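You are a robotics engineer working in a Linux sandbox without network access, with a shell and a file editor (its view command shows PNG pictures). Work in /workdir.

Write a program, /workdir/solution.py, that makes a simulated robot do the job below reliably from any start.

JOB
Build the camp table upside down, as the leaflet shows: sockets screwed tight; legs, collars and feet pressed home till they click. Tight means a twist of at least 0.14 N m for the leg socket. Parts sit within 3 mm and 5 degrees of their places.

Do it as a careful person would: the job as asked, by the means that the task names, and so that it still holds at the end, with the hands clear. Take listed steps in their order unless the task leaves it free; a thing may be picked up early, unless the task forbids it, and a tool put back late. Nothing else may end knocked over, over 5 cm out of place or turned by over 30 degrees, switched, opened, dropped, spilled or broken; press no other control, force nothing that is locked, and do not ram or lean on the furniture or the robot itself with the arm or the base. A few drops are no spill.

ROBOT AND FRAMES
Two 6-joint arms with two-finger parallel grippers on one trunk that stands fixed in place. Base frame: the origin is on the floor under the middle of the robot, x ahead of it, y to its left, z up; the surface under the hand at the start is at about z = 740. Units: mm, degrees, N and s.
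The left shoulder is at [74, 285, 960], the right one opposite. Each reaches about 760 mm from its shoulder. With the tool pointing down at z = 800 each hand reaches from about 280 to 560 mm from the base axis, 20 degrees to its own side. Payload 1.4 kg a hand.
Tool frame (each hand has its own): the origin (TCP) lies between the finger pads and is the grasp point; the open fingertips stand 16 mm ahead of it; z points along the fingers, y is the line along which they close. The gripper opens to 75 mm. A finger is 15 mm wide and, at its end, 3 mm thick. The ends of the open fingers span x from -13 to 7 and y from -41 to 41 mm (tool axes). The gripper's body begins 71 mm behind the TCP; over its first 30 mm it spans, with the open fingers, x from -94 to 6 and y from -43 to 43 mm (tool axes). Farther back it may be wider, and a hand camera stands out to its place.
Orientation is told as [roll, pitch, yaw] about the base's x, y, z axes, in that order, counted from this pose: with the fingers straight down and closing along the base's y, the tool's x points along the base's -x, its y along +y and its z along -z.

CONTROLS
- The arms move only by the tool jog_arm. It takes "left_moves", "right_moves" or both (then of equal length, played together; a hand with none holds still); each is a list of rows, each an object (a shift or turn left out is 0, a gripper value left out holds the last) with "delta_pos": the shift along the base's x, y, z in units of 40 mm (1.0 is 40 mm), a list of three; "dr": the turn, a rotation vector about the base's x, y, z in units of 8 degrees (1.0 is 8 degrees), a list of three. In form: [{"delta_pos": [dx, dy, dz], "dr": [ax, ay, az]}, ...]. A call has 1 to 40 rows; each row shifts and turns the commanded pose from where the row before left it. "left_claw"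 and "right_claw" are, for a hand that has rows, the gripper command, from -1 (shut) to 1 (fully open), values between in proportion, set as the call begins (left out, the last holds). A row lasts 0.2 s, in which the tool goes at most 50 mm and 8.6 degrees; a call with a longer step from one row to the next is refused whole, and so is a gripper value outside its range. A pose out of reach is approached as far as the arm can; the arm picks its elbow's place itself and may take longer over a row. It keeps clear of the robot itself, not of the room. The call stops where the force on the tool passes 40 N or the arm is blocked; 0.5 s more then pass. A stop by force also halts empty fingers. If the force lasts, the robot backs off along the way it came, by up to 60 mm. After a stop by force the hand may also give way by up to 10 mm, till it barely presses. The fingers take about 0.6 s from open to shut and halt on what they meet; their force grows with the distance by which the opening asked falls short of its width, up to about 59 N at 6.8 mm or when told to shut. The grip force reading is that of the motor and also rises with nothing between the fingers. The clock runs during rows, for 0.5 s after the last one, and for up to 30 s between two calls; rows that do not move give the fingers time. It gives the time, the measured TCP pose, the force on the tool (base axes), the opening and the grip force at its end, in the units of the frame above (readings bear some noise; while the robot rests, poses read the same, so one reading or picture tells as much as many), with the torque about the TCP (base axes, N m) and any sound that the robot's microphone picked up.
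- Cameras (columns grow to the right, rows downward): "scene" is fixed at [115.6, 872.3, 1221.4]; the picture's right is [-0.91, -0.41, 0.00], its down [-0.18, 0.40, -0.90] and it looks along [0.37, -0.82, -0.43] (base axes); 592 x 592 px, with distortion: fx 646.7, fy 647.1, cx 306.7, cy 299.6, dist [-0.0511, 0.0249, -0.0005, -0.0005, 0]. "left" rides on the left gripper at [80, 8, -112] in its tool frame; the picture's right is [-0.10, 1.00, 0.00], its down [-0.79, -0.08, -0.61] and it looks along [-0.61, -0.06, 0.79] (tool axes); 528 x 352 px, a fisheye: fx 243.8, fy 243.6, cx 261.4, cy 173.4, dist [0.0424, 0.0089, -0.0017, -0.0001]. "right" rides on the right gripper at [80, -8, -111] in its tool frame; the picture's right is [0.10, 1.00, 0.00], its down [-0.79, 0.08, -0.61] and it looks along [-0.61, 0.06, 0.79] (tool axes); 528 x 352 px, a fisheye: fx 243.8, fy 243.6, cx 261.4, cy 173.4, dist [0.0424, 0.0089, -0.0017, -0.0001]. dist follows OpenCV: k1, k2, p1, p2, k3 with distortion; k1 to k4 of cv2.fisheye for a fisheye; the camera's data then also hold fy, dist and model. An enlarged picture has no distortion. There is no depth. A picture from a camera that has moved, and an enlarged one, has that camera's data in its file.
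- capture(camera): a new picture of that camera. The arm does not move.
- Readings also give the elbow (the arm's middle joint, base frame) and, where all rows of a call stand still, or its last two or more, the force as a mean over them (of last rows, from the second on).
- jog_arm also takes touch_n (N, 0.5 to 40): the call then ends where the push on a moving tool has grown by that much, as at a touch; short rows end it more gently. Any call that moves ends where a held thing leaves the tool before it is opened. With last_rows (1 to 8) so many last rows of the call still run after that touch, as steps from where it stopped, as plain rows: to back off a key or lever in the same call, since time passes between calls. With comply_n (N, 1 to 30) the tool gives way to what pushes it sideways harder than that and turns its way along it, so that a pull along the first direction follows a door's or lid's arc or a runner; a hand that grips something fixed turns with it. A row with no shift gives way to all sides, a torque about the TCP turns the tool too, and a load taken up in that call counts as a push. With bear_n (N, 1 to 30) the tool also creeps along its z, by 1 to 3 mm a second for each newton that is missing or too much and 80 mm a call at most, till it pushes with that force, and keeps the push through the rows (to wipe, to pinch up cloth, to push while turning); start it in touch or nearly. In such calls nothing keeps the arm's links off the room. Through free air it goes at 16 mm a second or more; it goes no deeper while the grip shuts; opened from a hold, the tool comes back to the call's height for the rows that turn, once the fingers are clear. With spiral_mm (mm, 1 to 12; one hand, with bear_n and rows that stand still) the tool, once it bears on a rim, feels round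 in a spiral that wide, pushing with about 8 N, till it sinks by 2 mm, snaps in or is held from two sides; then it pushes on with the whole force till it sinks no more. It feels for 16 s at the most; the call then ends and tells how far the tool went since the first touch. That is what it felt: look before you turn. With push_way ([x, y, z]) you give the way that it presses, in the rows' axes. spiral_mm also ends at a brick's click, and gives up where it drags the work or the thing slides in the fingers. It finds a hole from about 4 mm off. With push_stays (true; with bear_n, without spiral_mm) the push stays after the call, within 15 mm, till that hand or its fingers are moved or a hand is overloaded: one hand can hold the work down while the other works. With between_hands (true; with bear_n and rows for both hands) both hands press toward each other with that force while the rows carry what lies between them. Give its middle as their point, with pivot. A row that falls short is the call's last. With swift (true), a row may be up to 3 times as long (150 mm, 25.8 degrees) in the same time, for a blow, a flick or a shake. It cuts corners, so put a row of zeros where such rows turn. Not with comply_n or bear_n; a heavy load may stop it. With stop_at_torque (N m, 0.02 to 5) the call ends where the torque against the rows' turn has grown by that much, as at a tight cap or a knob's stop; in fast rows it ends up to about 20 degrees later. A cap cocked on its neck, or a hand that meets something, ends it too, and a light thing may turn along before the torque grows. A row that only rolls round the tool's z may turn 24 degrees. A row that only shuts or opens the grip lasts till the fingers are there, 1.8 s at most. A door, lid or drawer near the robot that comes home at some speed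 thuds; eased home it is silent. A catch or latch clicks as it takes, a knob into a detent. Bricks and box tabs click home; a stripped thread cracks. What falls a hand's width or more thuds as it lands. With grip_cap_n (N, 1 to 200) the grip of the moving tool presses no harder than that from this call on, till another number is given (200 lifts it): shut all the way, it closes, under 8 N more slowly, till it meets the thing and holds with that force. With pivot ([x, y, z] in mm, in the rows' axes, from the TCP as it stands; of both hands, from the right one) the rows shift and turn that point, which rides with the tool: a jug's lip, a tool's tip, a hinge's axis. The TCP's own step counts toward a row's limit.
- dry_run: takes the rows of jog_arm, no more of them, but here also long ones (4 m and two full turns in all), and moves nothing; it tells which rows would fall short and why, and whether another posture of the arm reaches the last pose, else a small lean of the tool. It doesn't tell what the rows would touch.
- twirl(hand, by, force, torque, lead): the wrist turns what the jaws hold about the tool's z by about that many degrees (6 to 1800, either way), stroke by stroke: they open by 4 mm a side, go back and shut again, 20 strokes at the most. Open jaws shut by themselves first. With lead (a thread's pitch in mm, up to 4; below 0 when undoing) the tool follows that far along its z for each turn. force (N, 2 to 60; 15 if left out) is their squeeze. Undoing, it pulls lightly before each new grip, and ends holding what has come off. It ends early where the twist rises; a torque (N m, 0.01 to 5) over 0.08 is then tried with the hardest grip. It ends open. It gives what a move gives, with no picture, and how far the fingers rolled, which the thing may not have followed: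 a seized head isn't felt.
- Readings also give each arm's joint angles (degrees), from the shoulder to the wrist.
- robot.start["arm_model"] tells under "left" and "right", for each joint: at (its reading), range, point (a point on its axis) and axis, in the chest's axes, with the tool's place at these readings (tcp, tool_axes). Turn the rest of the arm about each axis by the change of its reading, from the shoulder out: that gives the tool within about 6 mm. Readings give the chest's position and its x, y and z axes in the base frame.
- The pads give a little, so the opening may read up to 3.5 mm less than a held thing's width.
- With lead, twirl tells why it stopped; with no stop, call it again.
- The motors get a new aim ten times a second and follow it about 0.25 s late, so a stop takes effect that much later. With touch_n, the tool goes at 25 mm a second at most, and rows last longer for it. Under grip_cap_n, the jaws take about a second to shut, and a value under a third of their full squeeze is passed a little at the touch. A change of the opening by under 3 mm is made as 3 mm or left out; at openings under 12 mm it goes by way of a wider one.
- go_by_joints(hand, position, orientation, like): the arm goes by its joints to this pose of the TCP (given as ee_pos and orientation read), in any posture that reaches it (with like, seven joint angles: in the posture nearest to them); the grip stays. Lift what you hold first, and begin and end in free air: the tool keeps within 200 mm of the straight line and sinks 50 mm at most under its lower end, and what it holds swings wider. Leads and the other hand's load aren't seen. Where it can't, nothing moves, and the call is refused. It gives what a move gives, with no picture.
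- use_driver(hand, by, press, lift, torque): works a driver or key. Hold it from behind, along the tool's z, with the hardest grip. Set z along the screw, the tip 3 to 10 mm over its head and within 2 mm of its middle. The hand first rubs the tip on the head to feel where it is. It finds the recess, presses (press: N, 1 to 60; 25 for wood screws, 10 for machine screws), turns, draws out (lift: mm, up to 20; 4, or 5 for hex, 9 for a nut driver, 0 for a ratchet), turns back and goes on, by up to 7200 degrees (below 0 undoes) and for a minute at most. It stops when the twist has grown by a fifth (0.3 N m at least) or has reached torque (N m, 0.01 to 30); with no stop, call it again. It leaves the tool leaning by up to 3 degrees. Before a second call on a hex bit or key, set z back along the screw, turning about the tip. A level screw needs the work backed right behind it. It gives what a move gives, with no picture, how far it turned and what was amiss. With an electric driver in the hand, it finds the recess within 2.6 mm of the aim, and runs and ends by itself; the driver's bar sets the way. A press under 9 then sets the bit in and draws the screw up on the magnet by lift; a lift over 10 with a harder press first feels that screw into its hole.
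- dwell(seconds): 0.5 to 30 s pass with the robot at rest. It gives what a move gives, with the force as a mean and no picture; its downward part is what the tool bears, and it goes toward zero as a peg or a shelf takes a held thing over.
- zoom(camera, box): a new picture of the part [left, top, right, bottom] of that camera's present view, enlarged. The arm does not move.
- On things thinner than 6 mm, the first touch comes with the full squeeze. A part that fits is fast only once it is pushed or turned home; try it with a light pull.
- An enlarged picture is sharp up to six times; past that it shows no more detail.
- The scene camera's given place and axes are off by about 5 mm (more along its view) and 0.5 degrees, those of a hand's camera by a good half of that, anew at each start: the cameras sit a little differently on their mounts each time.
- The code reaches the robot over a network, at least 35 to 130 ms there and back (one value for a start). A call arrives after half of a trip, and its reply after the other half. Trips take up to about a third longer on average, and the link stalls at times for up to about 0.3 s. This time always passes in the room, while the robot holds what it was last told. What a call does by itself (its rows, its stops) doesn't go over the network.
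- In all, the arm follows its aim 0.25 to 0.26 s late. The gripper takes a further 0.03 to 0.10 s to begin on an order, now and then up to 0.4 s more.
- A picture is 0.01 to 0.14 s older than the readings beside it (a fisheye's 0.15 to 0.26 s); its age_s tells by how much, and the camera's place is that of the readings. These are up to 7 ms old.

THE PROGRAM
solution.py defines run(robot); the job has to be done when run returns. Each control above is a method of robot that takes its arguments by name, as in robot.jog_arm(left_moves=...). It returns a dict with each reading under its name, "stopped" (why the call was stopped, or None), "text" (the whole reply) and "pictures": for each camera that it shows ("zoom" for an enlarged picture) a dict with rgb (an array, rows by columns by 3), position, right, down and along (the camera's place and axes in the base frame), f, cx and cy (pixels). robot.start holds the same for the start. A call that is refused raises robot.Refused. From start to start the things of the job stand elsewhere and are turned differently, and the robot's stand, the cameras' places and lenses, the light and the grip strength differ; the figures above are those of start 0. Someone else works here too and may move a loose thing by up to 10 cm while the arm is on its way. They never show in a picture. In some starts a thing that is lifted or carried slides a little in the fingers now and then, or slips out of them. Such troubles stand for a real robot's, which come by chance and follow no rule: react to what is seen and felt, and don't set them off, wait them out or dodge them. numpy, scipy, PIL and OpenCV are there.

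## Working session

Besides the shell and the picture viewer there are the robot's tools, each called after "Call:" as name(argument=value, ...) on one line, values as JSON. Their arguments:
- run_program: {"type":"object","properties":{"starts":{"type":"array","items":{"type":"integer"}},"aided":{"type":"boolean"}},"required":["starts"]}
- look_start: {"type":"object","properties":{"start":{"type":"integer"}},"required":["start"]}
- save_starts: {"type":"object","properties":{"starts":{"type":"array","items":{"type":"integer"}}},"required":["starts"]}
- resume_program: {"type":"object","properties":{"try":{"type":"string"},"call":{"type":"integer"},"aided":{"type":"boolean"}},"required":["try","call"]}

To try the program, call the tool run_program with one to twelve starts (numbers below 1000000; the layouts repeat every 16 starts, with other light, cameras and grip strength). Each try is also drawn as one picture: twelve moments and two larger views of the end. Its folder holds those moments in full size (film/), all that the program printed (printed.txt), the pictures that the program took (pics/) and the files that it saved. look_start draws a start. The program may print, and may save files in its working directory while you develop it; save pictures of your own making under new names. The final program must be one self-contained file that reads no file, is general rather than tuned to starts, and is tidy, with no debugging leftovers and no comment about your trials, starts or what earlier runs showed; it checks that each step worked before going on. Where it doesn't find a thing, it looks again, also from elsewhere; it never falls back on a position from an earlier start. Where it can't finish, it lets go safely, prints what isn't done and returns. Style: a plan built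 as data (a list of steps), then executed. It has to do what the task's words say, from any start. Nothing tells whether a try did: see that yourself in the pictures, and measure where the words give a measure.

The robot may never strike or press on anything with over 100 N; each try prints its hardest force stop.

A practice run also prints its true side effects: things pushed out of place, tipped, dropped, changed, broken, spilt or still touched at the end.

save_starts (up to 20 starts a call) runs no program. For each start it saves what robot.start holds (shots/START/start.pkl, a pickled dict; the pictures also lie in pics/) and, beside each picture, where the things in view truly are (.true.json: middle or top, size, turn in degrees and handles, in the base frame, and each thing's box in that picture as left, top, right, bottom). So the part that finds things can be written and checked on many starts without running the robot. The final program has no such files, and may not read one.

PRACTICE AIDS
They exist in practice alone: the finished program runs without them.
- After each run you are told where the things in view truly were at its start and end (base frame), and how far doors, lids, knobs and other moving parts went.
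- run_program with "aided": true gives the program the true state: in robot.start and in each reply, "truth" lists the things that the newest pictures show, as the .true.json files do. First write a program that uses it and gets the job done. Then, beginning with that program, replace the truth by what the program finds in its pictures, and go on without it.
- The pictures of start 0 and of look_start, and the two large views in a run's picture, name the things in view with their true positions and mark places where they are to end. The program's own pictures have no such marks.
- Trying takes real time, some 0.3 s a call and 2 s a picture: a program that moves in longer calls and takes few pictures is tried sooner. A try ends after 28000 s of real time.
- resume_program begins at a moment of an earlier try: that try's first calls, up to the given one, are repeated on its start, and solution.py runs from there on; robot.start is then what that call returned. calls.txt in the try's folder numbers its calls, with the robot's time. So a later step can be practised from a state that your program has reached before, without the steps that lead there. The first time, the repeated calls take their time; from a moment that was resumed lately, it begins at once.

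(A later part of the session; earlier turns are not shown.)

View /tmp/t.png

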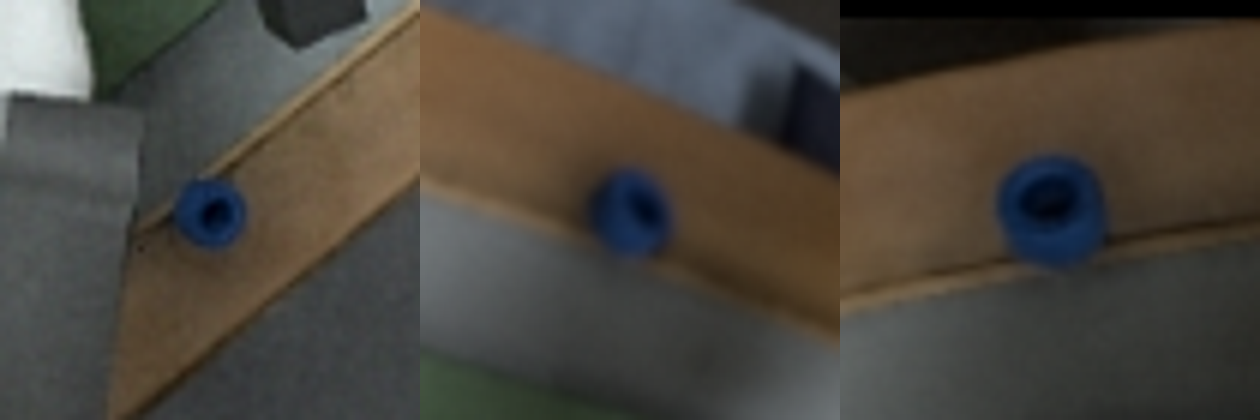

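```bash
cd /workdir; ls; wc -l src/*; cat build.py; cat src/a_geo.py src/b_shapes.py
```

```text
build.py
dev
pics
runs
shots
solution.py
src
src_old
start0
survey.py
tile.py
   194 src/a_geo.py
   133 src/b_shapes.py
   342 src/c_vision.py
   163 src/d_belief.py
   223 src/e_arm.py
   207 src/f_world.py
   337 src/g_plan.py
    65 src/h_find.py
   398 src/i_skills.py
  2062 total
"""build.py | build.py dev [run/cp.pkl [until]] [x=dev/file.py]"""
import glob,sys
s=''.join(open(f).read().rstrip('\n')+'\n\n\n' for f in sorted(glob.glob('/workdir/src/[a-z]_*.py'))).rstrip('\n')+'\n'
x=[a[2:] for a in sys.argv if a.startswith('x=')];A=[a for a in sys.argv if not a.startswith('x=')]
if len(A)>1:
    res=A[2] if len(A)>2 else None;until=int(A[3]) if len(A)>3 else None
    s+=open('/workdir/dev/tail.py').read()+f"RESUME={res and '/workdir/runs/'+res!r};UNTIL={until}\n"
    for f in x: s+=open(f).read()
    if res: print([l for l in open('/workdir/runs/'+res.split('/')[0]+'/out.txt') if 'CHECKPOINT '+res.split('/')[1][:-4]+' ' in l])
compile(s,'s','exec');open('/workdir/solution.py','w').write(s)
"""Builds the camp table upside down: sockets, legs, braces, collars and feet.

The hand cameras calibrate the arms against the board and the table top, and measure every
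part before it is gripped, in the fingers and where it ends up. A small planner picks hand,
grip and path, and sets a part down in between where one grip can't do the move.
Lengths are in mm, angles in degrees, poses are 4x4 matrices in the robot's base frame.
"""
import copy
import functools
import itertools
import math
import re
from dataclasses import dataclass, field, replace

import cv2
import numpy as np
from scipy.linalg import block_diag
from scipy.ndimage import gaussian_filter1d, maximum_filter1d
from scipy.sparse.csgraph import dijkstra
from scipy.spatial.distance import cdist
from scipy.spatial.transform import Rotation

cv2.setNumThreads(1)


class Setback(Exception):
    """An attempt didn't work out; looking again and retrying may help."""


# ---------------------------------------------------------------- rigid motion

EX, EY, UP = np.eye(3)


def norm(v):
    return np.sqrt(np.sum(np.square(v), axis=-1))


def unit(v):
    v = np.asarray(v, float)
    return v / np.maximum(norm(v), 1e-12)[..., None]


def rotation(vector):
    return Rotation.from_rotvec(vector, degrees=True).as_matrix()


def rotvec(matrix):
    return Rotation.from_matrix(matrix).as_rotvec(degrees=True)


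def pose(turn=np.eye(3), at=(0, 0, 0)):
    turn, at = np.asarray(turn, float), np.asarray(at, float)
    out = np.zeros(np.broadcast_shapes(turn.shape[:-2], at.shape[:-1]) + (4, 4))
    out[..., :3, :3], out[..., :3, 3], out[..., 3, 3] = turn, at, 1
    return out


def shift(x=0.0, y=0.0, z=0.0):
    return pose(at=(x, y, z))


def spin(axis, degrees):
    return pose(rotation(np.multiply.outer(np.asarray(degrees, float), axis)))


def inverse(frame):
    back = np.swapaxes(frame[..., :3, :3], -1, -2)
    return pose(back, -(back @ frame[..., :3, 3:])[..., 0])


def carry(frame, points):
    return np.asarray(points, float) @ frame[:3, :3].T + frame[:3, 3]


def moved(frame, by):
    return pose(frame[..., :3, :3], frame[..., :3, 3] + by)


def nudged(frame, twist):
    """Turns a frame about its own origin and shifts it, both in base axes."""
    return pose(rotation(twist[:3]) @ frame[:3, :3], frame[:3, 3] + twist[3:])


def twist_between(start, end):
    turn = rotvec(end[..., :3, :3] @ np.swapaxes(start[..., :3, :3], -1, -2))
    return np.concatenate([turn, end[..., :3, 3] - start[..., :3, 3]], -1)


def angle(a, b):
    return np.degrees(np.arccos(np.clip(np.sum(unit(a) * unit(b), -1), -1, 1)))


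def swing(a, b):
    """The shortest turn that takes direction a to direction b."""
    return unit(np.cross(a, b)) * angle(a, b)


def pointing(heading, tilt, at):
    """A tool pose: fingers down, then tilted toward the heading."""
    return pose(at=at) @ spin(UP, heading) @ spin(EY, 180 - np.asarray(tilt, float))


# ---------------------------------------------------------------- arm kinematics

HANDS = ("left", "right")
SIDE = {"left": -1.0, "right": 1.0}
MOUNT = {"left": np.array([60.0, 300.0, 960.0]), "right": np.array([60.0, -300.0, 960.0])}
SHOULDER, UPPER_ARM, FOREARM, WRIST = 20.0, 264.0, math.hypot(245, 60), 74.0
FOREARM_BEND = math.atan2(60, 245)
TOOL_OFFSET, TOOL_LENGTH = 44.0, 166.3
JOINT_LOW = np.array([-148.0, -88.0, 22.0, -88.0, 2.0, -118.0])
JOINT_HIGH = np.array([148.0, 118.0, 175.0, 88.0, 178.0, 118.0])
JOINT_FRICTION = np.array([0.13, 0.33, 0.25, 0.26, 0.26, 0.15])
JOINT_STIFFNESS = np.array([80.0, 80.0, 80.0, 10.0, 10.0, 10.0])


def chain(hand, joints):
    """Tool pose, and a point on each joint's axis with that axis."""
    q = np.radians(joints)[..., None]
    side = SIDE[hand]
    yaw = side * q[..., 0, :]
    out = np.cos(yaw) * EX + np.sin(yaw) * EY
    across = np.cos(yaw) * EY - np.sin(yaw) * EX

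    def leaning(t):
        return np.sin(t) * out + np.cos(t) * UP

    pitch = q[..., 1, :] + q[..., 2, :] + q[..., 3, :]
    mount = MOUNT[hand] + 0 * out
    shoulder = mount + SHOULDER * out
    elbow = shoulder + UPPER_ARM * leaning(q[..., 1, :])
    wrist = elbow + FOREARM * leaning(q[..., 1, :] + q[..., 2, :] - FOREARM_BEND)
    cross = wrist + WRIST * leaning(pitch)
    back = leaning(pitch + math.pi / 2)
    sway, roll = side * (math.pi / 2 - q[..., 4, :]), side * q[..., 5, :]
    z = np.cos(sway) * leaning(pitch) + np.sin(sway) * across
    x = np.cos(roll) * back + np.sin(roll) * np.cross(z, back)
    tool = pose(np.stack([x, np.cross(z, x), z], -1), cross + TOOL_LENGTH * z + TOOL_OFFSET * x)
    points = np.stack([mount, shoulder, elbow, wrist, cross, cross], -2)
    axes = np.stack([side * UP + 0 * out, across, across, across, side * back, side * z], -2)
    return tool, points, axes


def forward(hand, joints):
    return chain(hand, joints)[0]


def backward(hand, tool):
    """Joint angles for tool poses; they lie outside the limits where a pose is out of reach."""
    side = SIDE[hand]
    x, z = tool[..., :3, 0], tool[..., :3, 2]
    cross = tool[..., :3, 3] - TOOL_LENGTH * z - TOOL_OFFSET * x - MOUNT[hand]
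    out = unit(cross * [1, 1, 0])
    sway = np.arcsin(np.clip(np.sum(z * np.cross(UP, out), -1), -1, 1))
    pitch = np.arctan2(np.sum(z * out, -1), z[..., 2]) % (2 * math.pi)
    far = np.sum(cross * out, -1) - SHOULDER - WRIST * np.sin(pitch)
    high = cross[..., 2] - WRIST * np.cos(pitch)
    cosine = (far**2 + high**2 - UPPER_ARM**2 - FOREARM**2) / (2 * UPPER_ARM * FOREARM)
    bend = np.arccos(np.clip(cosine, -1, 1))
    lift = np.arctan2(far, high) - np.arctan2(FOREARM * np.sin(bend), UPPER_ARM + FOREARM * np.cos(bend))
    back = np.cos(pitch)[..., None] * out - np.sin(pitch)[..., None] * UP
    roll = np.arctan2(np.sum(x * np.cross(z, back), -1), np.sum(x * back, -1))
    elbow = bend + FOREARM_BEND
    return np.degrees(np.stack([side * np.arctan2(out[..., 1], out[..., 0]), lift, elbow,
                                pitch - lift - elbow, math.pi / 2 - side * sway, side * roll], -1))


def joint_room(joints):
    """Degrees left to the nearest joint limit."""
    return np.minimum(joints - JOINT_LOW, JOINT_HIGH - joints).min(-1)


def wind_up(hand, joints, force):
    """How far the soft joints must be aimed beyond where they stand to exert a force with the fingers."""
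    tool, points, axes = chain(hand, joints)
    torques = np.sum(axes * np.cross((tool[..., None, :3, 3] - points) / 1000, force), -1)
    return np.degrees(torques / JOINT_STIFFNESS)


def lag(hand, joints, force):
    """How many mm the fingers stay behind their aim, along any base axis, while they press down with a force."""
    return np.abs(forward(hand, joints + wind_up(hand, joints, -force * UP)) - forward(hand, joints))[..., :3, 3].max(-1)


def weight_torques(hand, joints):
    """Rough gravity load (N m) on the shoulder, the elbow and the two wrist joints."""
    tool, points, axes = chain(hand, joints)
    masses = np.triu(np.tile([1.0, 0.9, 0.75, 0.7], (4, 1)))
    ends = np.concatenate([points[..., 2:5, :], points[..., 4:5, :] + 140 * tool[..., None, :3, 2]], -2)
    levers = masses @ ((points[..., 1:5, :] + ends) / 2) - masses.sum(1)[:, None] * points[..., 1:5, :]
    return np.sum(np.cross(levers, -9.81e-3 * UP) * axes[..., 1:5, :], -1)


# ---------------------------------------------------------------- the kit and the hands

# Heights are counted from the board's face, places from the middle of the board or the top.
BOARD_HALF, BOARD_THICK = np.array([155.0, 418.5]), 11.0
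BOARD_HEIGHT = 740 + BOARD_THICK
TABLE_LOW, TABLE_HIGH = np.array([-200.0, -620.0]), np.array([450.0, 620.0])
TOP_HALF, TOP_THICK = np.array([115.0, 160.0]), 6.0
CORNERS = [(85.0, -130.0), (85.0, 130.0), (-85.0, -130.0), (-85.0, 130.0)]
CUPS = [(115.0, -212.0 - 57 * k) for k in range(4)]
CRADLES = [("short brace", 211.0), ("short brace", 269.0), ("long brace", 327.0), ("long brace", 385.0)]
LEAFLET = (shift(170, 0, -BOARD_THICK) @ spin(EY, 25), (0, -235, 0), (200, 235, 340))
RING = np.stack([np.cos(np.arange(48) * math.pi / 24), np.sin(np.arange(48) * math.pi / 24)], -1)


def lathe(material, profile, frame=np.eye(4)):
    """Convex pieces (material, vertices) of a turned shape given as (radius, height) pairs."""
    rings = [carry(frame, np.c_[r * RING, np.full(len(RING), z)]) for r, z in profile]
    return [(material, np.vstack(pair)) for pair in zip(rings, rings[1:])]


def block(low, high):
    return np.array(list(itertools.product(*zip(low, high))), float)


@dataclass
class Shape:
    """Convex pieces for vision, cylinders for collisions, and what matters for gripping it.

    The bands (from, to, diameter) lie along z; in a brace, whose eyes lie a rod's length to each
    side, along x. The tilts are those in which it rests on a level surface.
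    """
    pieces: list
    cylinders: list
    height: float
    bands: list = ()
    rod: float = 0.0
    symmetries: np.ndarray = field(default_factory=lambda: spin(UP, np.arange(0, 360, 10)))
    tilts: tuple = (0,)
    squeeze: float = 200.0

    @property
    def middle(self):
        return np.array([0, 0, self.height / 2])

    @property
    def mouth(self):
        return self.height * UP

    @property
    def vertices(self):
        return np.vstack([vertices for _, vertices in self.pieces])


def turned(profiles, steps, bands=(), **more):
    pieces = [piece for material, profile in profiles for piece in lathe(material, profile)]
    cylinders = [((0, 0, low), (0, 0, high), diameter / 2) for low, high, diameter in steps]
    return Shape(pieces, cylinders, steps[-1][1], bands or steps, **more)


def brace_shape(half):
    pieces = lathe("steel", [(3.5, z) for z in np.linspace(25 - half, half - 25, 5)], shift(z=5) @ spin(EY, 90))
    cylinders = [((25 - half, 0, 5), (half - 25, 0, 5), 3.5)]
    for end in (-1, 1):
        pieces += lathe("dark", [(11.3, 0), (12, 0.7), (12, 9.3), (11.3, 10)], shift(x=end * half))
        pieces.append(("dark", block((end * (half - 25), -5, 0.5), (end * (half - 11), 5, 9.5))))
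        cylinders.append(((end * half, 0, 0), (end * half, 0, 10), 12))
        cylinders.append(((end * (half - 25), 0, 5), (end * (half - 11), 0, 5), 6))
    return Shape(pieces, cylinders, 10, [(26 - half, half - 26, 7)], half, spin(UP, [0, 180]))


SHAPES = {
    "socket": turned([("dark", [(14.85, 0), (14.85, 14), (12, 20.3), (12, 39.4), (11.5, 40)])],
                     [(0, 16, 30), (16, 20, 27), (20, 40, 24)], [(0, 14, 30), (20, 40, 24)], tilts=(0, 96.4, 180)),
    "leg": turned([("orange", [(6.5, 0), (8, 1.5), (8, 45), (8, 87.5), (7.5, 88)]),
                   ("steel", [(6, 88), (6, 125), (6, 158), (4.5, 160)])],
                  [(0, 88, 16), (88, 160, 12)], tilts=(90,)),
    "collar": turned([("blue", [(10.4, 0), (11, 0.6), (11, 11.4), (10.4, 12)])], [(0, 12, 22)], tilts=(0, 90)),
    "foot": turned([("dark", [(10.1, 0), (10.1, 12.6), (11.5, 17.6), (11.5, 21), (9.8, 22.7)])],
                   [(0, 14, 20.2), (14, 22.7, 23)], [(0, 12.6, 20.2), (15.5, 22, 23)], tilts=(0, 85.4, 180), squeeze=20),
    "long brace": brace_shape(130),
    "short brace": brace_shape(85),
    "stud": turned([("steel", [(3.9, 0), (3.9, 9.8), (2.8, 11.2)])], [(0, 11.2, 8)]),
    "cup": turned([("steel", [(13, 0), (13, 22)])], [(0, 22, 26)]),
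}


def resting(kind, tilt, heading, at):
    """The pose of a part that rests at this tilt, its middle over a point of a level surface."""
    shape = SHAPES[kind]
    frame = spin(UP, heading) @ spin(EY, tilt) @ shift(*-shape.middle)
    return moved(frame, at - UP * carry(frame, shape.vertices)[:, 2].min())


# Cross sections of a finger from its tip back: z, least x, and its thickness at the front and back edges.
FINGER = [(16, -5.6, 2.7, 2.7), (-11.4, -25.4, 7.6, 5), (-35, -39.3, 17.2, 10), (-53, -68, 25, 18), (-63, -94, 26, 22)]
EYE = pose(rotation(-37.6 * EY) @ rotation(90 * UP), (80, 0, -112))
CAMERA_BODY = block((7, -22, -140), (105, 22, -105))


def finger_pieces(width, sections=FINGER):
    """Both fingers as convex pieces in the tool frame."""
    rings = [np.array([(7, 0, z), (x, 0, z), (7, front, z), (x, back, z)]) + [0, width / 2, 0]
             for z, x, front, back in sections]
    return [np.vstack(pair) * [1, side, 1] for side in (1, -1) for pair in zip(rings, rings[1:])]


def hand_pieces(width):
    half = max(45, width / 2 + 26)
    body = [block((-94, -half, -74), (7, half, -63)), block((-94, -43, -101), (7, 43, -74))]
    body += [vertices for _, vertices in lathe("dark", [(31, -200), (31, -101)], shift(x=-TOOL_OFFSET))]
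    return finger_pieces(width) + body


# How far above the top's face the parts belong.
LEG_FLOOR = 18.0
SEATS = {"socket": 0, "leg": LEG_FLOOR, "long brace": LEG_FLOOR + 85, "short brace": LEG_FLOOR + 95,
         "collar": LEG_FLOOR + 106, "foot": LEG_FLOOR + 146}


def supports_of(kind, slot):
    """The kinds and slots of what a part is put on."""
    slots = [slot, slot + (1 if kind == "long brace" else 2)] if SHAPES[kind].rod else [slot]
    return [({"socket": "stud", "leg": "socket"}.get(kind, "leg"), k) for k in slots]


def home(kind, slot):
    x, y = CORNERS[slot]
    height = TOP_THICK + SEATS[kind]
    if kind == "long brace":
        return shift(x, 0, height) @ spin(UP, 90)
    return shift(x * (kind != "short brace"), y, height)
```

```bash
cd /workdir; cat src/c_vision.py src/d_belief.py
```

```text
# ---------------------------------------------------------------- pictures and edges


def camera_pose(picture):
    u, _, v = np.linalg.svd(np.c_[picture["right"], picture["down"], picture["along"]])
    return pose(u @ v, picture["position"])


class View:
    """A picture, where it was taken from (slack is that place's covariance), and the pixels to ignore."""

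    def __init__(self, picture, frame):
        self.lens = {key: value for key, value in picture.items() if key != "rgb"}
        self.frame, self.slack = frame, 1e-4 * np.eye(3)
        self.rgb = picture["rgb"]
        self.image = cv2.GaussianBlur(self.rgb.astype(np.float32), (0, 0), 0.7)
        self.hidden = np.zeros(self.rgb.shape[:2], np.uint8)
        if self.lens.get("model") == "fisheye":
            rows, columns = np.indices(self.hidden.shape)
            self.hidden[np.hypot(columns - self.lens["cx"], rows - self.lens["cy"]) > self.rgb.shape[1] / 2] = 1

    def project(self, points):
        return lens_pixels(self.lens, (np.asarray(points, float) - self.frame[:3, 3]) @ self.frame[:3, :3])

    def distance(self, point):
        return norm(np.asarray(point) - self.frame[:3, 3])

    def on_level(self, pixels, height):
        """Where the rays through these pixels meet a level plane."""
        rays = lens_rays(self.lens, pixels) @ self.frame[:3, :3].T
        return self.frame[:3, 3] + rays * ((height - self.frame[2, 3]) / np.minimum(rays[..., 2:], -1e-3))

    def sample(self, image, pixels, outside=0):
        grid = np.clip(pixels, -9999, 9999).astype(np.float32)
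        return cv2.remap(image, grid[..., 0], grid[..., 1], cv2.INTER_LINEAR,
                         borderMode=cv2.BORDER_CONSTANT, borderValue=outside)

    def sees(self, points):
        return self.sample(self.hidden, self.project(points).reshape(1, -1, 2), 1)[0] == 0

    def hide(self, vertices, margin=0.0):
        """Masks a convex body, grown by a margin in mm."""
        local = (vertices - self.frame[:3, 3]) @ self.frame[:3, :3]
        if self.lens.get("model") == "fisheye":
            a, b = np.triu_indices(len(local[::1 + len(local) // 12]), 1)
            few = local[::1 + len(local) // 12]
            local = np.vstack([local, (few[a] + few[b]) / 2])
        local = local[local[:, 2] > 0.2 * norm(local)]
        if len(local) > 2:
            pixels = np.clip(lens_pixels(self.lens, local), -5000, 5000)
            hull = cv2.convexHull(np.round(pixels).astype(np.int32))
            cv2.fillConvexPoly(self.hidden, hull, 1)
            grow = int(2 * margin * self.lens["f"] / norm(local).max())
            cv2.polylines(self.hidden, [hull], True, 1, max(1, grow))

    def without(self, pieces, frame, margin):
        """A copy in which a shape is masked."""
        view = copy.copy(self)
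        view.hidden = self.hidden.copy()
        for _, vertices in pieces:
            view.hide(carry(frame, vertices), margin)
        return view


def fisheye_gain(k, t):
    return 1 + t**2 * (k[0] + t**2 * (k[1] + t**2 * (k[2] + t**2 * k[3])))


def radial_gain(k, r2):
    return 1 + r2 * (k[0] + r2 * (k[1] + r2 * k[4]))


def lens_pixels(lens, local):
    flat, depth = local[..., :2], local[..., 2:]
    if lens.get("model") == "fisheye":
        t = np.arctan2(norm(flat)[..., None], depth)
        flat = unit(flat) * t * fisheye_gain(lens["dist"], np.minimum(t, 1.6))
    else:
        flat = flat / np.maximum(depth, 1e-3)
        if lens.get("model"):
            flat = flat * radial_gain(lens["dist"], np.minimum(norm(flat)[..., None] ** 2, 1.5))
    return flat * [lens["f"], lens.get("fy", lens["f"])] + [lens["cx"], lens["cy"]]


def lens_rays(lens, pixels):
    seen = (np.asarray(pixels, float) - [lens["cx"], lens["cy"]]) / [lens["f"], lens.get("fy", lens["f"])]
    flat = seen
    for _ in range(6 if lens.get("model") else 0):
        r = norm(flat)[..., None]
        flat = seen / (fisheye_gain(lens["dist"], r) if lens["model"] == "fisheye" else radial_gain(lens["dist"], r**2))
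    r = norm(flat)[..., None]
    if lens.get("model") == "fisheye":
        return np.concatenate([unit(flat) * np.sin(r), np.cos(r)], -1)
    return unit(np.concatenate([flat, np.ones_like(r)], -1))


TINTS = {"green": np.array([-1, 2, -1]) / 0.14, "mat": np.array([-1, 0, 1]) / 0.14,
         "blue": np.array([-1, 0, 1]) / 0.18, "orange": np.array([1, -1, 0]) / 0.14}


def tint(colour, material):
    """About 1 or more where a colour is that of the material rather than grey."""
    return (colour @ TINTS[material]) / (colour.sum(-1) + 25)


def greyness(colour):
    """From 0 to 1: how free a colour is of the tints of wood, collars and the top."""
    return np.clip(3 - 2 * np.maximum(np.abs(tint(colour, "blue")), tint(colour, "green")), 0, 1)


def contrast(material, inside, outside):
    """From 0 to 1: how much a step in colour looks like the rim of this material."""
    steps = np.log((outside + 8) / (inside + 8))
    if material == "dark":
        value = np.minimum(np.maximum(steps.mean(-1), -0.35 * steps.mean(-1)) / 0.25, 1) * greyness(inside)
    elif material == "steel":
        hue = sum(np.abs(tint(outside, name) - tint(inside, name)) for name in ("green", "blue"))
        value = np.minimum(norm(steps) / 0.4, 0.7) + np.minimum(hue, 0.5)
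    else:
        value = tint(inside, material) - tint(outside, material)
    return np.clip(1.25 * value - 0.25, 0, 1)


@dataclass
class Outline:
    """Points of a model's outline with their outward normals in the picture."""
    points: np.ndarray
    normals: np.ndarray
    materials: np.ndarray

    def only(self, keep):
        return Outline(self.points[keep], self.normals[keep], self.materials[keep])

    def slopes(self, view, centre):
        """Pixels moved along each normal for a twist of the points about a centre."""
        here = view.project(self.points)
        by_shift = np.stack([np.sum((view.project(self.points + 0.1 * axis) - here) * self.normals, -1)
                             for axis in np.eye(3)], -1) / 0.1
        return np.c_[np.radians(np.cross(self.points - centre, by_shift)), by_shift]


def silhouette(view, pieces, frame, spacing=5.0):
    """The visible outline of a shape made of convex pieces."""
    cover = np.zeros_like(view.hidden)
    points, normals, materials = [], [], []
    for material, vertices in pieces:
        corners = carry(frame, vertices)
        pixels = np.clip(view.project(corners), -3000, 3000)
        loop = cv2.convexHull(pixels.astype(np.float32), returnPoints=False)[:, 0]
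        cv2.fillConvexPoly(cover, np.round(pixels[loop] * 16).astype(np.int32), 1, shift=4)
        ahead = np.roll(loop, -1)
        run = pixels[ahead] - pixels[loop]
        ends = np.cumsum(norm(run))
        marks = np.arange(min(spacing, ends[-1]) / 2, ends[-1], spacing)
        k = np.searchsorted(ends, marks)
        back = ((ends[k] - marks) / np.maximum(norm(run[k]), 1e-9))[:, None]
        points.append(corners[ahead[k]] * (1 - back) + corners[loop[k]] * back)
        normals.append(unit(np.c_[run[k, 1], -run[k, 0]]))
        materials += [material] * len(k)
    line = Outline(np.vstack(points), np.vstack(normals), np.array(materials))
    if not len(line.points):
        return line
    beyond = view.project(line.points) + 1.8 * line.normals
    return line.only((view.sample(cover, beyond[None], 1)[0] == 0) & view.sees(line.points))


def straight_edges(view, frame, runs, spacing):
    """The visible outline of straight edges given as (start, end, outward, material)."""
    points, alongs, outwards, materials = [], [], [], []
    for start, end, outward, material in runs:
        count = int(math.dist(start, end) / spacing) + 1
        points.append(carry(frame, np.linspace(start, end, count)))
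        alongs.append(np.tile(frame[:3, :3] @ unit(np.subtract(end, start)), (count, 1)))
        outwards.append(np.tile(frame[:3, :3] @ outward, (count, 1)))
        materials += [material] * count
    points = np.vstack(points)
    here = view.project(points)
    along = unit(view.project(points + np.vstack(alongs)) - here)
    normals = np.c_[along[:, 1], -along[:, 0]]
    normals *= np.sign(np.sum((view.project(points + np.vstack(outwards)) - here) * normals, -1))[:, None]
    apart = norm(np.diff(here, axis=0, prepend=here[:1] + 99))
    spaced = np.diff(np.floor(np.cumsum(np.minimum(apart, 4)) / 4), prepend=-1) > 0
    return Outline(points, normals, np.array(materials)).only(view.sees(points) & spaced)


def scan(view, line, reach):
    """Edges found along each normal within a reach in pixels: their offsets and strengths."""
    offsets = np.arange(-reach - 4, reach + 5, dtype=float)
    grid = view.project(line.points)[:, None] + line.normals[:, None] * offsets[:, None]
    along = line.normals[:, None, ::-1] * [1, -1]
    colour = sum(view.sample(view.image, grid + step * along) for step in (-1.6, 0, 1.6)) / 3
    blind = maximum_filter1d(view.sample(view.hidden, grid, 1), 7, axis=1)[:, 4:-4]
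    slope = norm(gaussian_filter1d(colour, 0.7, axis=1, order=1))
    before, peak, after = slope[:, 3:-5], slope[:, 4:-4], slope[:, 5:-3]
    inside, outside = (colour[:, 1:-7] + colour[:, 2:-6]) / 2, (colour[:, 6:-2] + colour[:, 7:-1]) / 2
    strength = np.zeros(peak.shape)
    for material in set(line.materials):
        rows = line.materials == material
        strength[rows] = contrast(material, inside[rows], outside[rows])
    strength *= (peak > before) & (peak >= after) & (blind == 0)
    strength *= np.clip(2.5 * peak / (maximum_filter1d(peak, 7, axis=1) + 1e-6) - 1, 0, 1)
    bend = np.minimum(before - 2 * peak + after, -1e-6)
    return offsets[4:-4] + np.clip(0.5 * (before - after) / bend, -0.5, 0.5), strength


def best_guess(slopes, strength, mean, covariance, rng):
    """Cross-entropy search for the change that puts most outline points on an edge."""
    reach = strength.shape[1] // 2
    rows = np.arange(len(slopes))
    weight = np.linalg.inv(covariance)
    centre, spread = mean, covariance
    for _ in range(5):
        blur = max(1.0, 0.25 * math.sqrt(np.mean(np.sum(slopes @ spread * slopes, -1))))
        table = gaussian_filter1d(maximum_filter1d(strength, 1 + 2 * int(blur), axis=1), blur / 2, axis=1)
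        guesses = centre + rng.standard_normal((300, len(mean))) @ np.linalg.cholesky(spread).T
        guesses[0] = centre
        columns = np.clip(np.rint(guesses @ slopes.T).astype(int) + reach, 0, 2 * reach)
        merit = 60 * table[rows, columns].mean(-1) - 0.5 * np.sum((guesses - mean) @ weight * (guesses - mean), -1)
        elite = guesses[np.argsort(-merit)[:15]]
        centre, spread = elite[:5].mean(0), 0.7 * np.cov(elite.T) + 0.2 * spread
    return elite[0]


def align(outlines, covariance, noise, rounds=3):
    """Fits a model's parameters to the edges in some pictures.

    outlines(x) lists (view, outline, slopes) for parameters x, whose prior is zero with this
    covariance. Returns x, its covariance, and how well each outline point is matched.
    """
    rng = np.random.default_rng(0)
    weight = np.linalg.inv(covariance)
    x, final, matched = np.zeros(len(covariance)), covariance, np.zeros(0)
    for turn in range(rounds):
        seen = [entry for entry in outlines(x) if len(entry[2])]
        if not seen:
            return x, covariance, np.zeros(0)
        slopes = np.vstack([entry[2] for entry in seen])
        doubt = covariance * 0.06**turn
        spread = math.sqrt(np.percentile(np.sum(slopes @ doubt * slopes, -1), 80))
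        scans = [scan(view, line, int(np.clip(3 * spread, 5, 70))) for view, line, _ in seen]
        offsets, strength = (np.vstack(part) for part in zip(*scans))
        step = best_guess(slopes, strength, np.zeros(len(x)), doubt, rng) if spread > 1.5 else np.zeros(len(x))
        rows = np.arange(len(slopes))
        for tolerance in (3.0, 2.0, 1.5, 1.0, 1.0):
            closeness = strength * np.exp(-0.5 * ((offsets - (slopes @ step)[:, None]) / tolerance) ** 2)
            k = closeness.argmax(1)
            matched = closeness[rows, k]
            pull = slopes.T * matched / noise**2
            final = np.linalg.inv(pull @ slopes + weight)
            step = final @ (pull @ offsets[rows, k] - weight @ x)
        x = x + step
    return x, final, strength[rows, k] * (np.abs(offsets[rows, k] - slopes @ step) < 2)


@dataclass
class Fit:
    frame: np.ndarray
    covariance: np.ndarray
    matched: np.ndarray

    @property
    def quality(self):
        return float(self.matched.sum() / max(len(self.matched), 12))


def doubt(turns, shifts, axes=np.eye(3)):
    """The covariance of a twist, from standard deviations about and along the given axes."""
    both = np.kron(np.eye(2), axes)
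    return both @ np.diag(np.r_[np.broadcast_to(turns, 3), np.broadcast_to(shifts, 3)] ** 2.0) @ both.T


def fit_shape(views, pieces, frame, covariance, pivot=(0, 0, 0), rounds=3):
    """Refines the pose of a shape from its silhouettes; the twist is about its pivot point."""
    start, back = frame @ shift(*pivot), shift(*np.negative(pivot))

    def outlines(x):
        entries = []
        for k, view in enumerate(views):
            slack = slice(6 + 3 * k, 9 + 3 * k)
            centred = moved(nudged(start, x[:6]), x[slack])
            line = silhouette(view, pieces, centred @ back)
            slopes = np.zeros((len(line.points), len(x)))
            slopes[:, :6] = line.slopes(view, centred[:3, 3])
            slopes[:, slack] = slopes[:, 3:6]
            entries.append((view, line, slopes))
        return entries

    x, final, matched = align(outlines, block_diag(covariance, *[view.slack for view in views]), 1.5, rounds)
    return Fit(nudged(start, x[:6]) @ back, final[:6, :6], matched)


def anchored(view, support, frame):
    """The view, shifted until a shape that it shows is exactly at its pose; None if that isn't seen well."""
    fit = fit_shape([view], support.pieces, frame, doubt(0.02, [2.5, 2.5, 1.5]), support.mouth)
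    if fit.quality < 0.4:
        return None
    view = copy.copy(view)
    view.frame = moved(view.frame, carry(frame, support.mouth) - carry(fit.frame, support.mouth))
    view.slack = fit.covariance[3:, 3:] + np.diag([0.15, 0.15, 0.9]) ** 2
    return view


def rim_maps(view, material, shrink):
    """For twelve outward directions, how much each pixel of a shrunken picture looks like a rim."""
    small = cv2.resize(view.image, None, fx=1 / shrink, fy=1 / shrink, interpolation=cv2.INTER_AREA)
    blind = cv2.dilate(cv2.resize(view.hidden, small.shape[1::-1], interpolation=cv2.INTER_NEAREST), np.ones((3, 3)))
    grid = np.moveaxis(np.indices(blind.shape, np.float32)[::-1], 0, -1)
    maps = []
    for direction in RING[::4].astype(np.float32):
        inside, outside, left, right = (cv2.remap(small, grid + step, None, cv2.INTER_LINEAR, borderMode=cv2.BORDER_REPLICATE)
                                        for step in (-direction, direction, direction[::-1] * np.float32([1, -1]),
                                                     direction[::-1] * np.float32([-1, 1])))
        across, along = norm(outside - inside), norm(right - left)
        strength = contrast(material, inside, outside) * np.clip(2 - 2.2 * along / (across + 1e-3), 0, 1)
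        spread = cv2.GaussianBlur(cv2.dilate(strength.astype(np.float32), np.ones((3, 3))), (0, 0), 1.0)
        maps.append(np.where(blind, 0.3, spread))
    return np.array(maps, np.float32)


def search(view, guesses, reach):
    """Slides each guess (kind, pose) up to a reach in mm across the picture; lists (score, kind, pose), best first."""
    centre = carry(guesses[0][1], SHAPES[guesses[0][0]].middle)
    scale = norm(view.project(centre + view.frame[:3, 0]) - view.project(centre))
    shrink = max(1.0, scale / 1.5)
    far = int(reach * scale / shrink) + 1
    maps = functools.cache(lambda material: np.pad(rim_maps(view, material, shrink), [(0, 0)] + [(far, far)] * 2,
                                                   constant_values=0.2))
    found = []
    for kind, frame in guesses:
        line = silhouette(view, SHAPES[kind].pieces, frame, 2.5 * shrink)
        pixels = np.clip((view.project(line.points) + 0.5) / shrink, 0, np.array(view.hidden.shape[::-1]) / shrink - 2)
        directions = np.rint(np.arctan2(line.normals[:, 1], line.normals[:, 0]) * 6 / math.pi).astype(int)
        scores = np.zeros((2 * far + 1, 2 * far + 1), np.float32)
        for material, direction, (u, v) in zip(line.materials, directions, pixels.astype(int)):
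            scores += maps(material)[direction, v:v + 2 * far + 1, u:u + 2 * far + 1]
        step = (np.array(np.unravel_index(scores.argmax(), scores.shape))[::-1] - far) * shrink
        middle = carry(frame, SHAPES[kind].middle)
        there = view.on_level(view.project(middle) + step, middle[2])
        found.append((scores.max() / max(len(pixels), 20), kind, moved(frame, there - middle)))
    return sorted(found, key=lambda entry: -entry[0])


# ---------------------------------------------------------------- where hands, board and top truly are


def rim_runs(half, corner, height, material, eye=None):
    """The straight edges of a slab's outline; sides that face the eye count at their foot."""
    runs = []
    for axis, sign in itertools.product((0, 1), (-1, 1)):
        outward, along = sign * np.eye(3)[axis], np.eye(3)[1 - axis] * (half[1 - axis] - corner)
        middle = outward * half[axis] + UP * (0 if eye is not None and eye @ outward > half[axis] else height)
        runs.append((middle - along, middle + along, outward, material))
    return runs


class Belief:
    """A Kalman filter over each arm's errors and the poses of the board and the table top.

    An arm's errors are: joint offsets, sag under weight, its mount, its camera's seat, and
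    play in the joints, which only holds near the posture in which it was seen.
    """

    SPREADS = {"offset": [1.0, 1.5, 1.5, 2.0, 1.5, 2.0], "sag": [0.15, 0.3, 1.0, 1.0],
               "mount": [0.5, 0.8, 0.3, 5.0, 5.0, 4.0], "seat": [0.5, 0.5, 0.5, 4.0, 4.0, 5.0],
               "play": [0.08, 0.06, 0.06, 0.15, 0.15, 0.2]}
    PLAY_RANGE = 40.0

    def __init__(self, seats):
        self.seats, self.eyes = seats, dict(seats)
        self.last = {hand: np.zeros(6) for hand in HANDS}
        self.slots, spreads = {}, []
        entries = [((hand, name), values) for hand in HANDS for name, values in self.SPREADS.items()]
        for key, values in entries + [("board", [3.0, 20.0, 20.0, 4.0]), ("top", [2.0, 15.0, 15.0])]:
            self.slots[key] = np.arange(len(values)) + len(spreads)
            spreads += values
        self.state, self.covariance = np.zeros(len(spreads)), np.diag(np.square(spreads))

    def begin(self, top):
        """Starts from a rough yaw and place of the top, which lies in the middle of the board."""
        self.state[self.slots["board"]], self.state[self.slots["top"]] = top, top[:3]

    def value(self, *key):
        return self.state[self.slots[key if len(key) > 1 else key[0]]]

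    @property
    def board(self):
        return pose(at=self.value("board")[1:]) @ spin(UP, self.value("board")[0])

    @property
    def top(self):
        return pose(at=np.r_[self.value("top")[1:], self.value("board")[3]]) @ spin(UP, self.value("top")[0])

    def kept(self, hand, joints):
        return np.exp(-norm(joints - self.last[hand]) / self.PLAY_RANGE)

    def camera(self, hand, joints):
        bent = joints + self.value(hand, "offset") + self.kept(hand, joints)[..., None] * self.value(hand, "play")
        bent[..., 1:5] += self.value(hand, "sag") * weight_torques(hand, joints)
        mount, seat = pose(at=MOUNT[hand]), self.value(hand, "seat")
        return (nudged(mount, self.value(hand, "mount")) @ inverse(mount) @ forward(hand, bent)
                @ self.seats[hand] @ pose(rotation(seat[:3]), seat[3:]))

    def tool(self, hand, joints):
        return self.camera(hand, joints) @ inverse(self.eyes[hand])

    def joints_for(self, hand, tool, rounds=4):
        """The joint readings at which the fingers truly are at these poses."""
        joints = backward(hand, tool)
        for _ in range(rounds):
            joints = backward(hand, tool @ inverse(self.tool(hand, joints)) @ forward(hand, joints))
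        return joints

    def guess_joints(self, hand, tool):
        """The same within a few degrees, but quickly."""
        return backward(hand, tool) - self.value(hand, "offset")

    def loosen(self, key, spreads):
        """Notes that the board or the top may have been pushed."""
        slots = self.slots[key][:3]
        self.covariance[slots, slots] += np.square(spreads)

    def arrive(self, hand, joints):
        kept, slots = self.kept(hand, joints) * 0.97, self.slots[hand, "play"]
        self.state[slots] *= kept
        self.covariance[slots] *= kept
        self.covariance[:, slots] *= kept
        self.covariance[slots, slots] += (1 - kept**2) * np.square(self.SPREADS["play"])
        self.last[hand] = joints

    def sensitivity(self, hand, joints, camera):
        """How the camera's twist and the poses of board and top depend on the state."""
        _, points, axes = chain(hand, joints)
        by_joint = np.c_[axes, np.radians(np.cross(axes, camera[:3, 3] - points))].T
        out = np.zeros((13, len(self.state)))
        out[:6, self.slots[hand, "offset"]] = out[:6, self.slots[hand, "play"]] = by_joint
        out[:6, self.slots[hand, "sag"]] = by_joint[:, 1:5] * weight_torques(hand, joints)
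        by_mount = np.eye(6)
        by_mount[3:, :3] = np.radians(np.cross(np.eye(3), camera[:3, 3] - MOUNT[hand])).T
        out[:6, self.slots[hand, "mount"]] = by_mount
        out[:6, self.slots[hand, "seat"]] = np.kron(np.eye(2), camera[:3, :3])
        out[6:, np.r_[self.slots["board"], self.slots["top"]]] = np.eye(7)
        return out

    def observe(self, view, hand, joints, fixed=()):
        """Corrects the state from the outlines of the board, the top and the shapes fixed on it.

        Sets the view's pose. Returns False if the top is in good view but not where it should be.
        """
        self.arrive(hand, joints)
        camera, board, top = self.camera(hand, joints), self.board, self.top
        link = self.sensitivity(hand, joints, camera)
        prior = link @ self.covariance @ link.T + np.diag(np.square([0.04] * 3 + [0.15] * 3 + [0.03] + [0.15] * 3
                                                                    + [0.03, 0.1, 0.1]))
        on_top = []

        def outlines(x):
            view.frame = nudged(camera, x[:6])
            new_board, new_top = nudged(board, np.r_[0, 0, x[6:10]]), nudged(top, np.r_[0, 0, x[10:], x[9]])
            eye = carry(inverse(new_top), view.frame[:3, 3])
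            lines = [straight_edges(view, new_board, rim_runs(BOARD_HALF, 5, 0, "mat"), 8),
                     straight_edges(view, new_top, rim_runs(TOP_HALF, 14, TOP_THICK - 0.5, "green", eye), 5)]
            lines += [silhouette(view, pieces, new_top @ place, 7) for pieces, place in fixed]
            entries = []
            for k, line in enumerate(lines):
                slopes = np.zeros((len(line.points), 13))
                slopes[:, :6] = -line.slopes(view, view.frame[:3, 3])
                own = line.slopes(view, (new_top if k else new_board)[:3, 3])
                slopes[:, [10, 11, 12, 9] if k else [6, 7, 8, 9]] = own[:, 2:]
                entries.append((view, line, slopes))
            on_top[:] = [k > 0 for k, line in enumerate(lines) for _ in line.points]
            return entries

        x, final, matched = align(outlines, prior, 1.0)
        view.frame = camera
        if len(matched) < 25 or matched.mean() < 0.3 or sum(on_top) > 30 and matched[on_top].mean() < 0.45:
            return sum(on_top) < 80
        gain = self.covariance @ link.T @ np.linalg.inv(prior)
        self.state = self.state + gain @ x
        self.covariance = self.covariance - gain @ (prior - final) @ gain.T
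        self.covariance = (self.covariance + self.covariance.T) / 2
        view.frame = nudged(camera, x[:6])
        return True


def find_top(views, height):
    """A rough yaw and place of the green top: the rectangle that best covers what looks green."""
    cell = 6.0
    xs, ys = np.arange(0, 1000, cell), np.arange(-700, 700, cell)
    ground = np.stack(np.broadcast_arrays(xs[:, None], ys[None], height + TOP_THICK), -1)
    votes = np.zeros(ground.shape[:2], np.float32)
    for view in views:
        pixels = view.project(ground)
        green = tint(view.sample(view.image, pixels), "green")
        votes += np.where(view.sample(view.hidden, pixels, 1) == 0, np.where(green > 0.9, 1, -0.7), 0)
    grid = np.stack(np.broadcast_arrays(np.arange(-36, 37)[:, None], np.arange(-36, 37)[None], 0), -1) * cell
    best = (0.0, None)
    for yaw in range(-45, 46, 3):
        inside = (np.abs(grid @ rotation(yaw * UP))[..., :2] < TOP_HALF).all(-1).astype(np.float32)
        merit = cv2.filter2D(votes, -1, inside / inside.sum(), borderType=cv2.BORDER_CONSTANT)
        i, j = np.unravel_index(merit.argmax(), merit.shape)
        if merit[i, j] > best[0]:
            best = (merit[i, j], np.array([yaw, xs[i], ys[j], height], float))
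    return best[1] if best[0] > 0.2 else None
```

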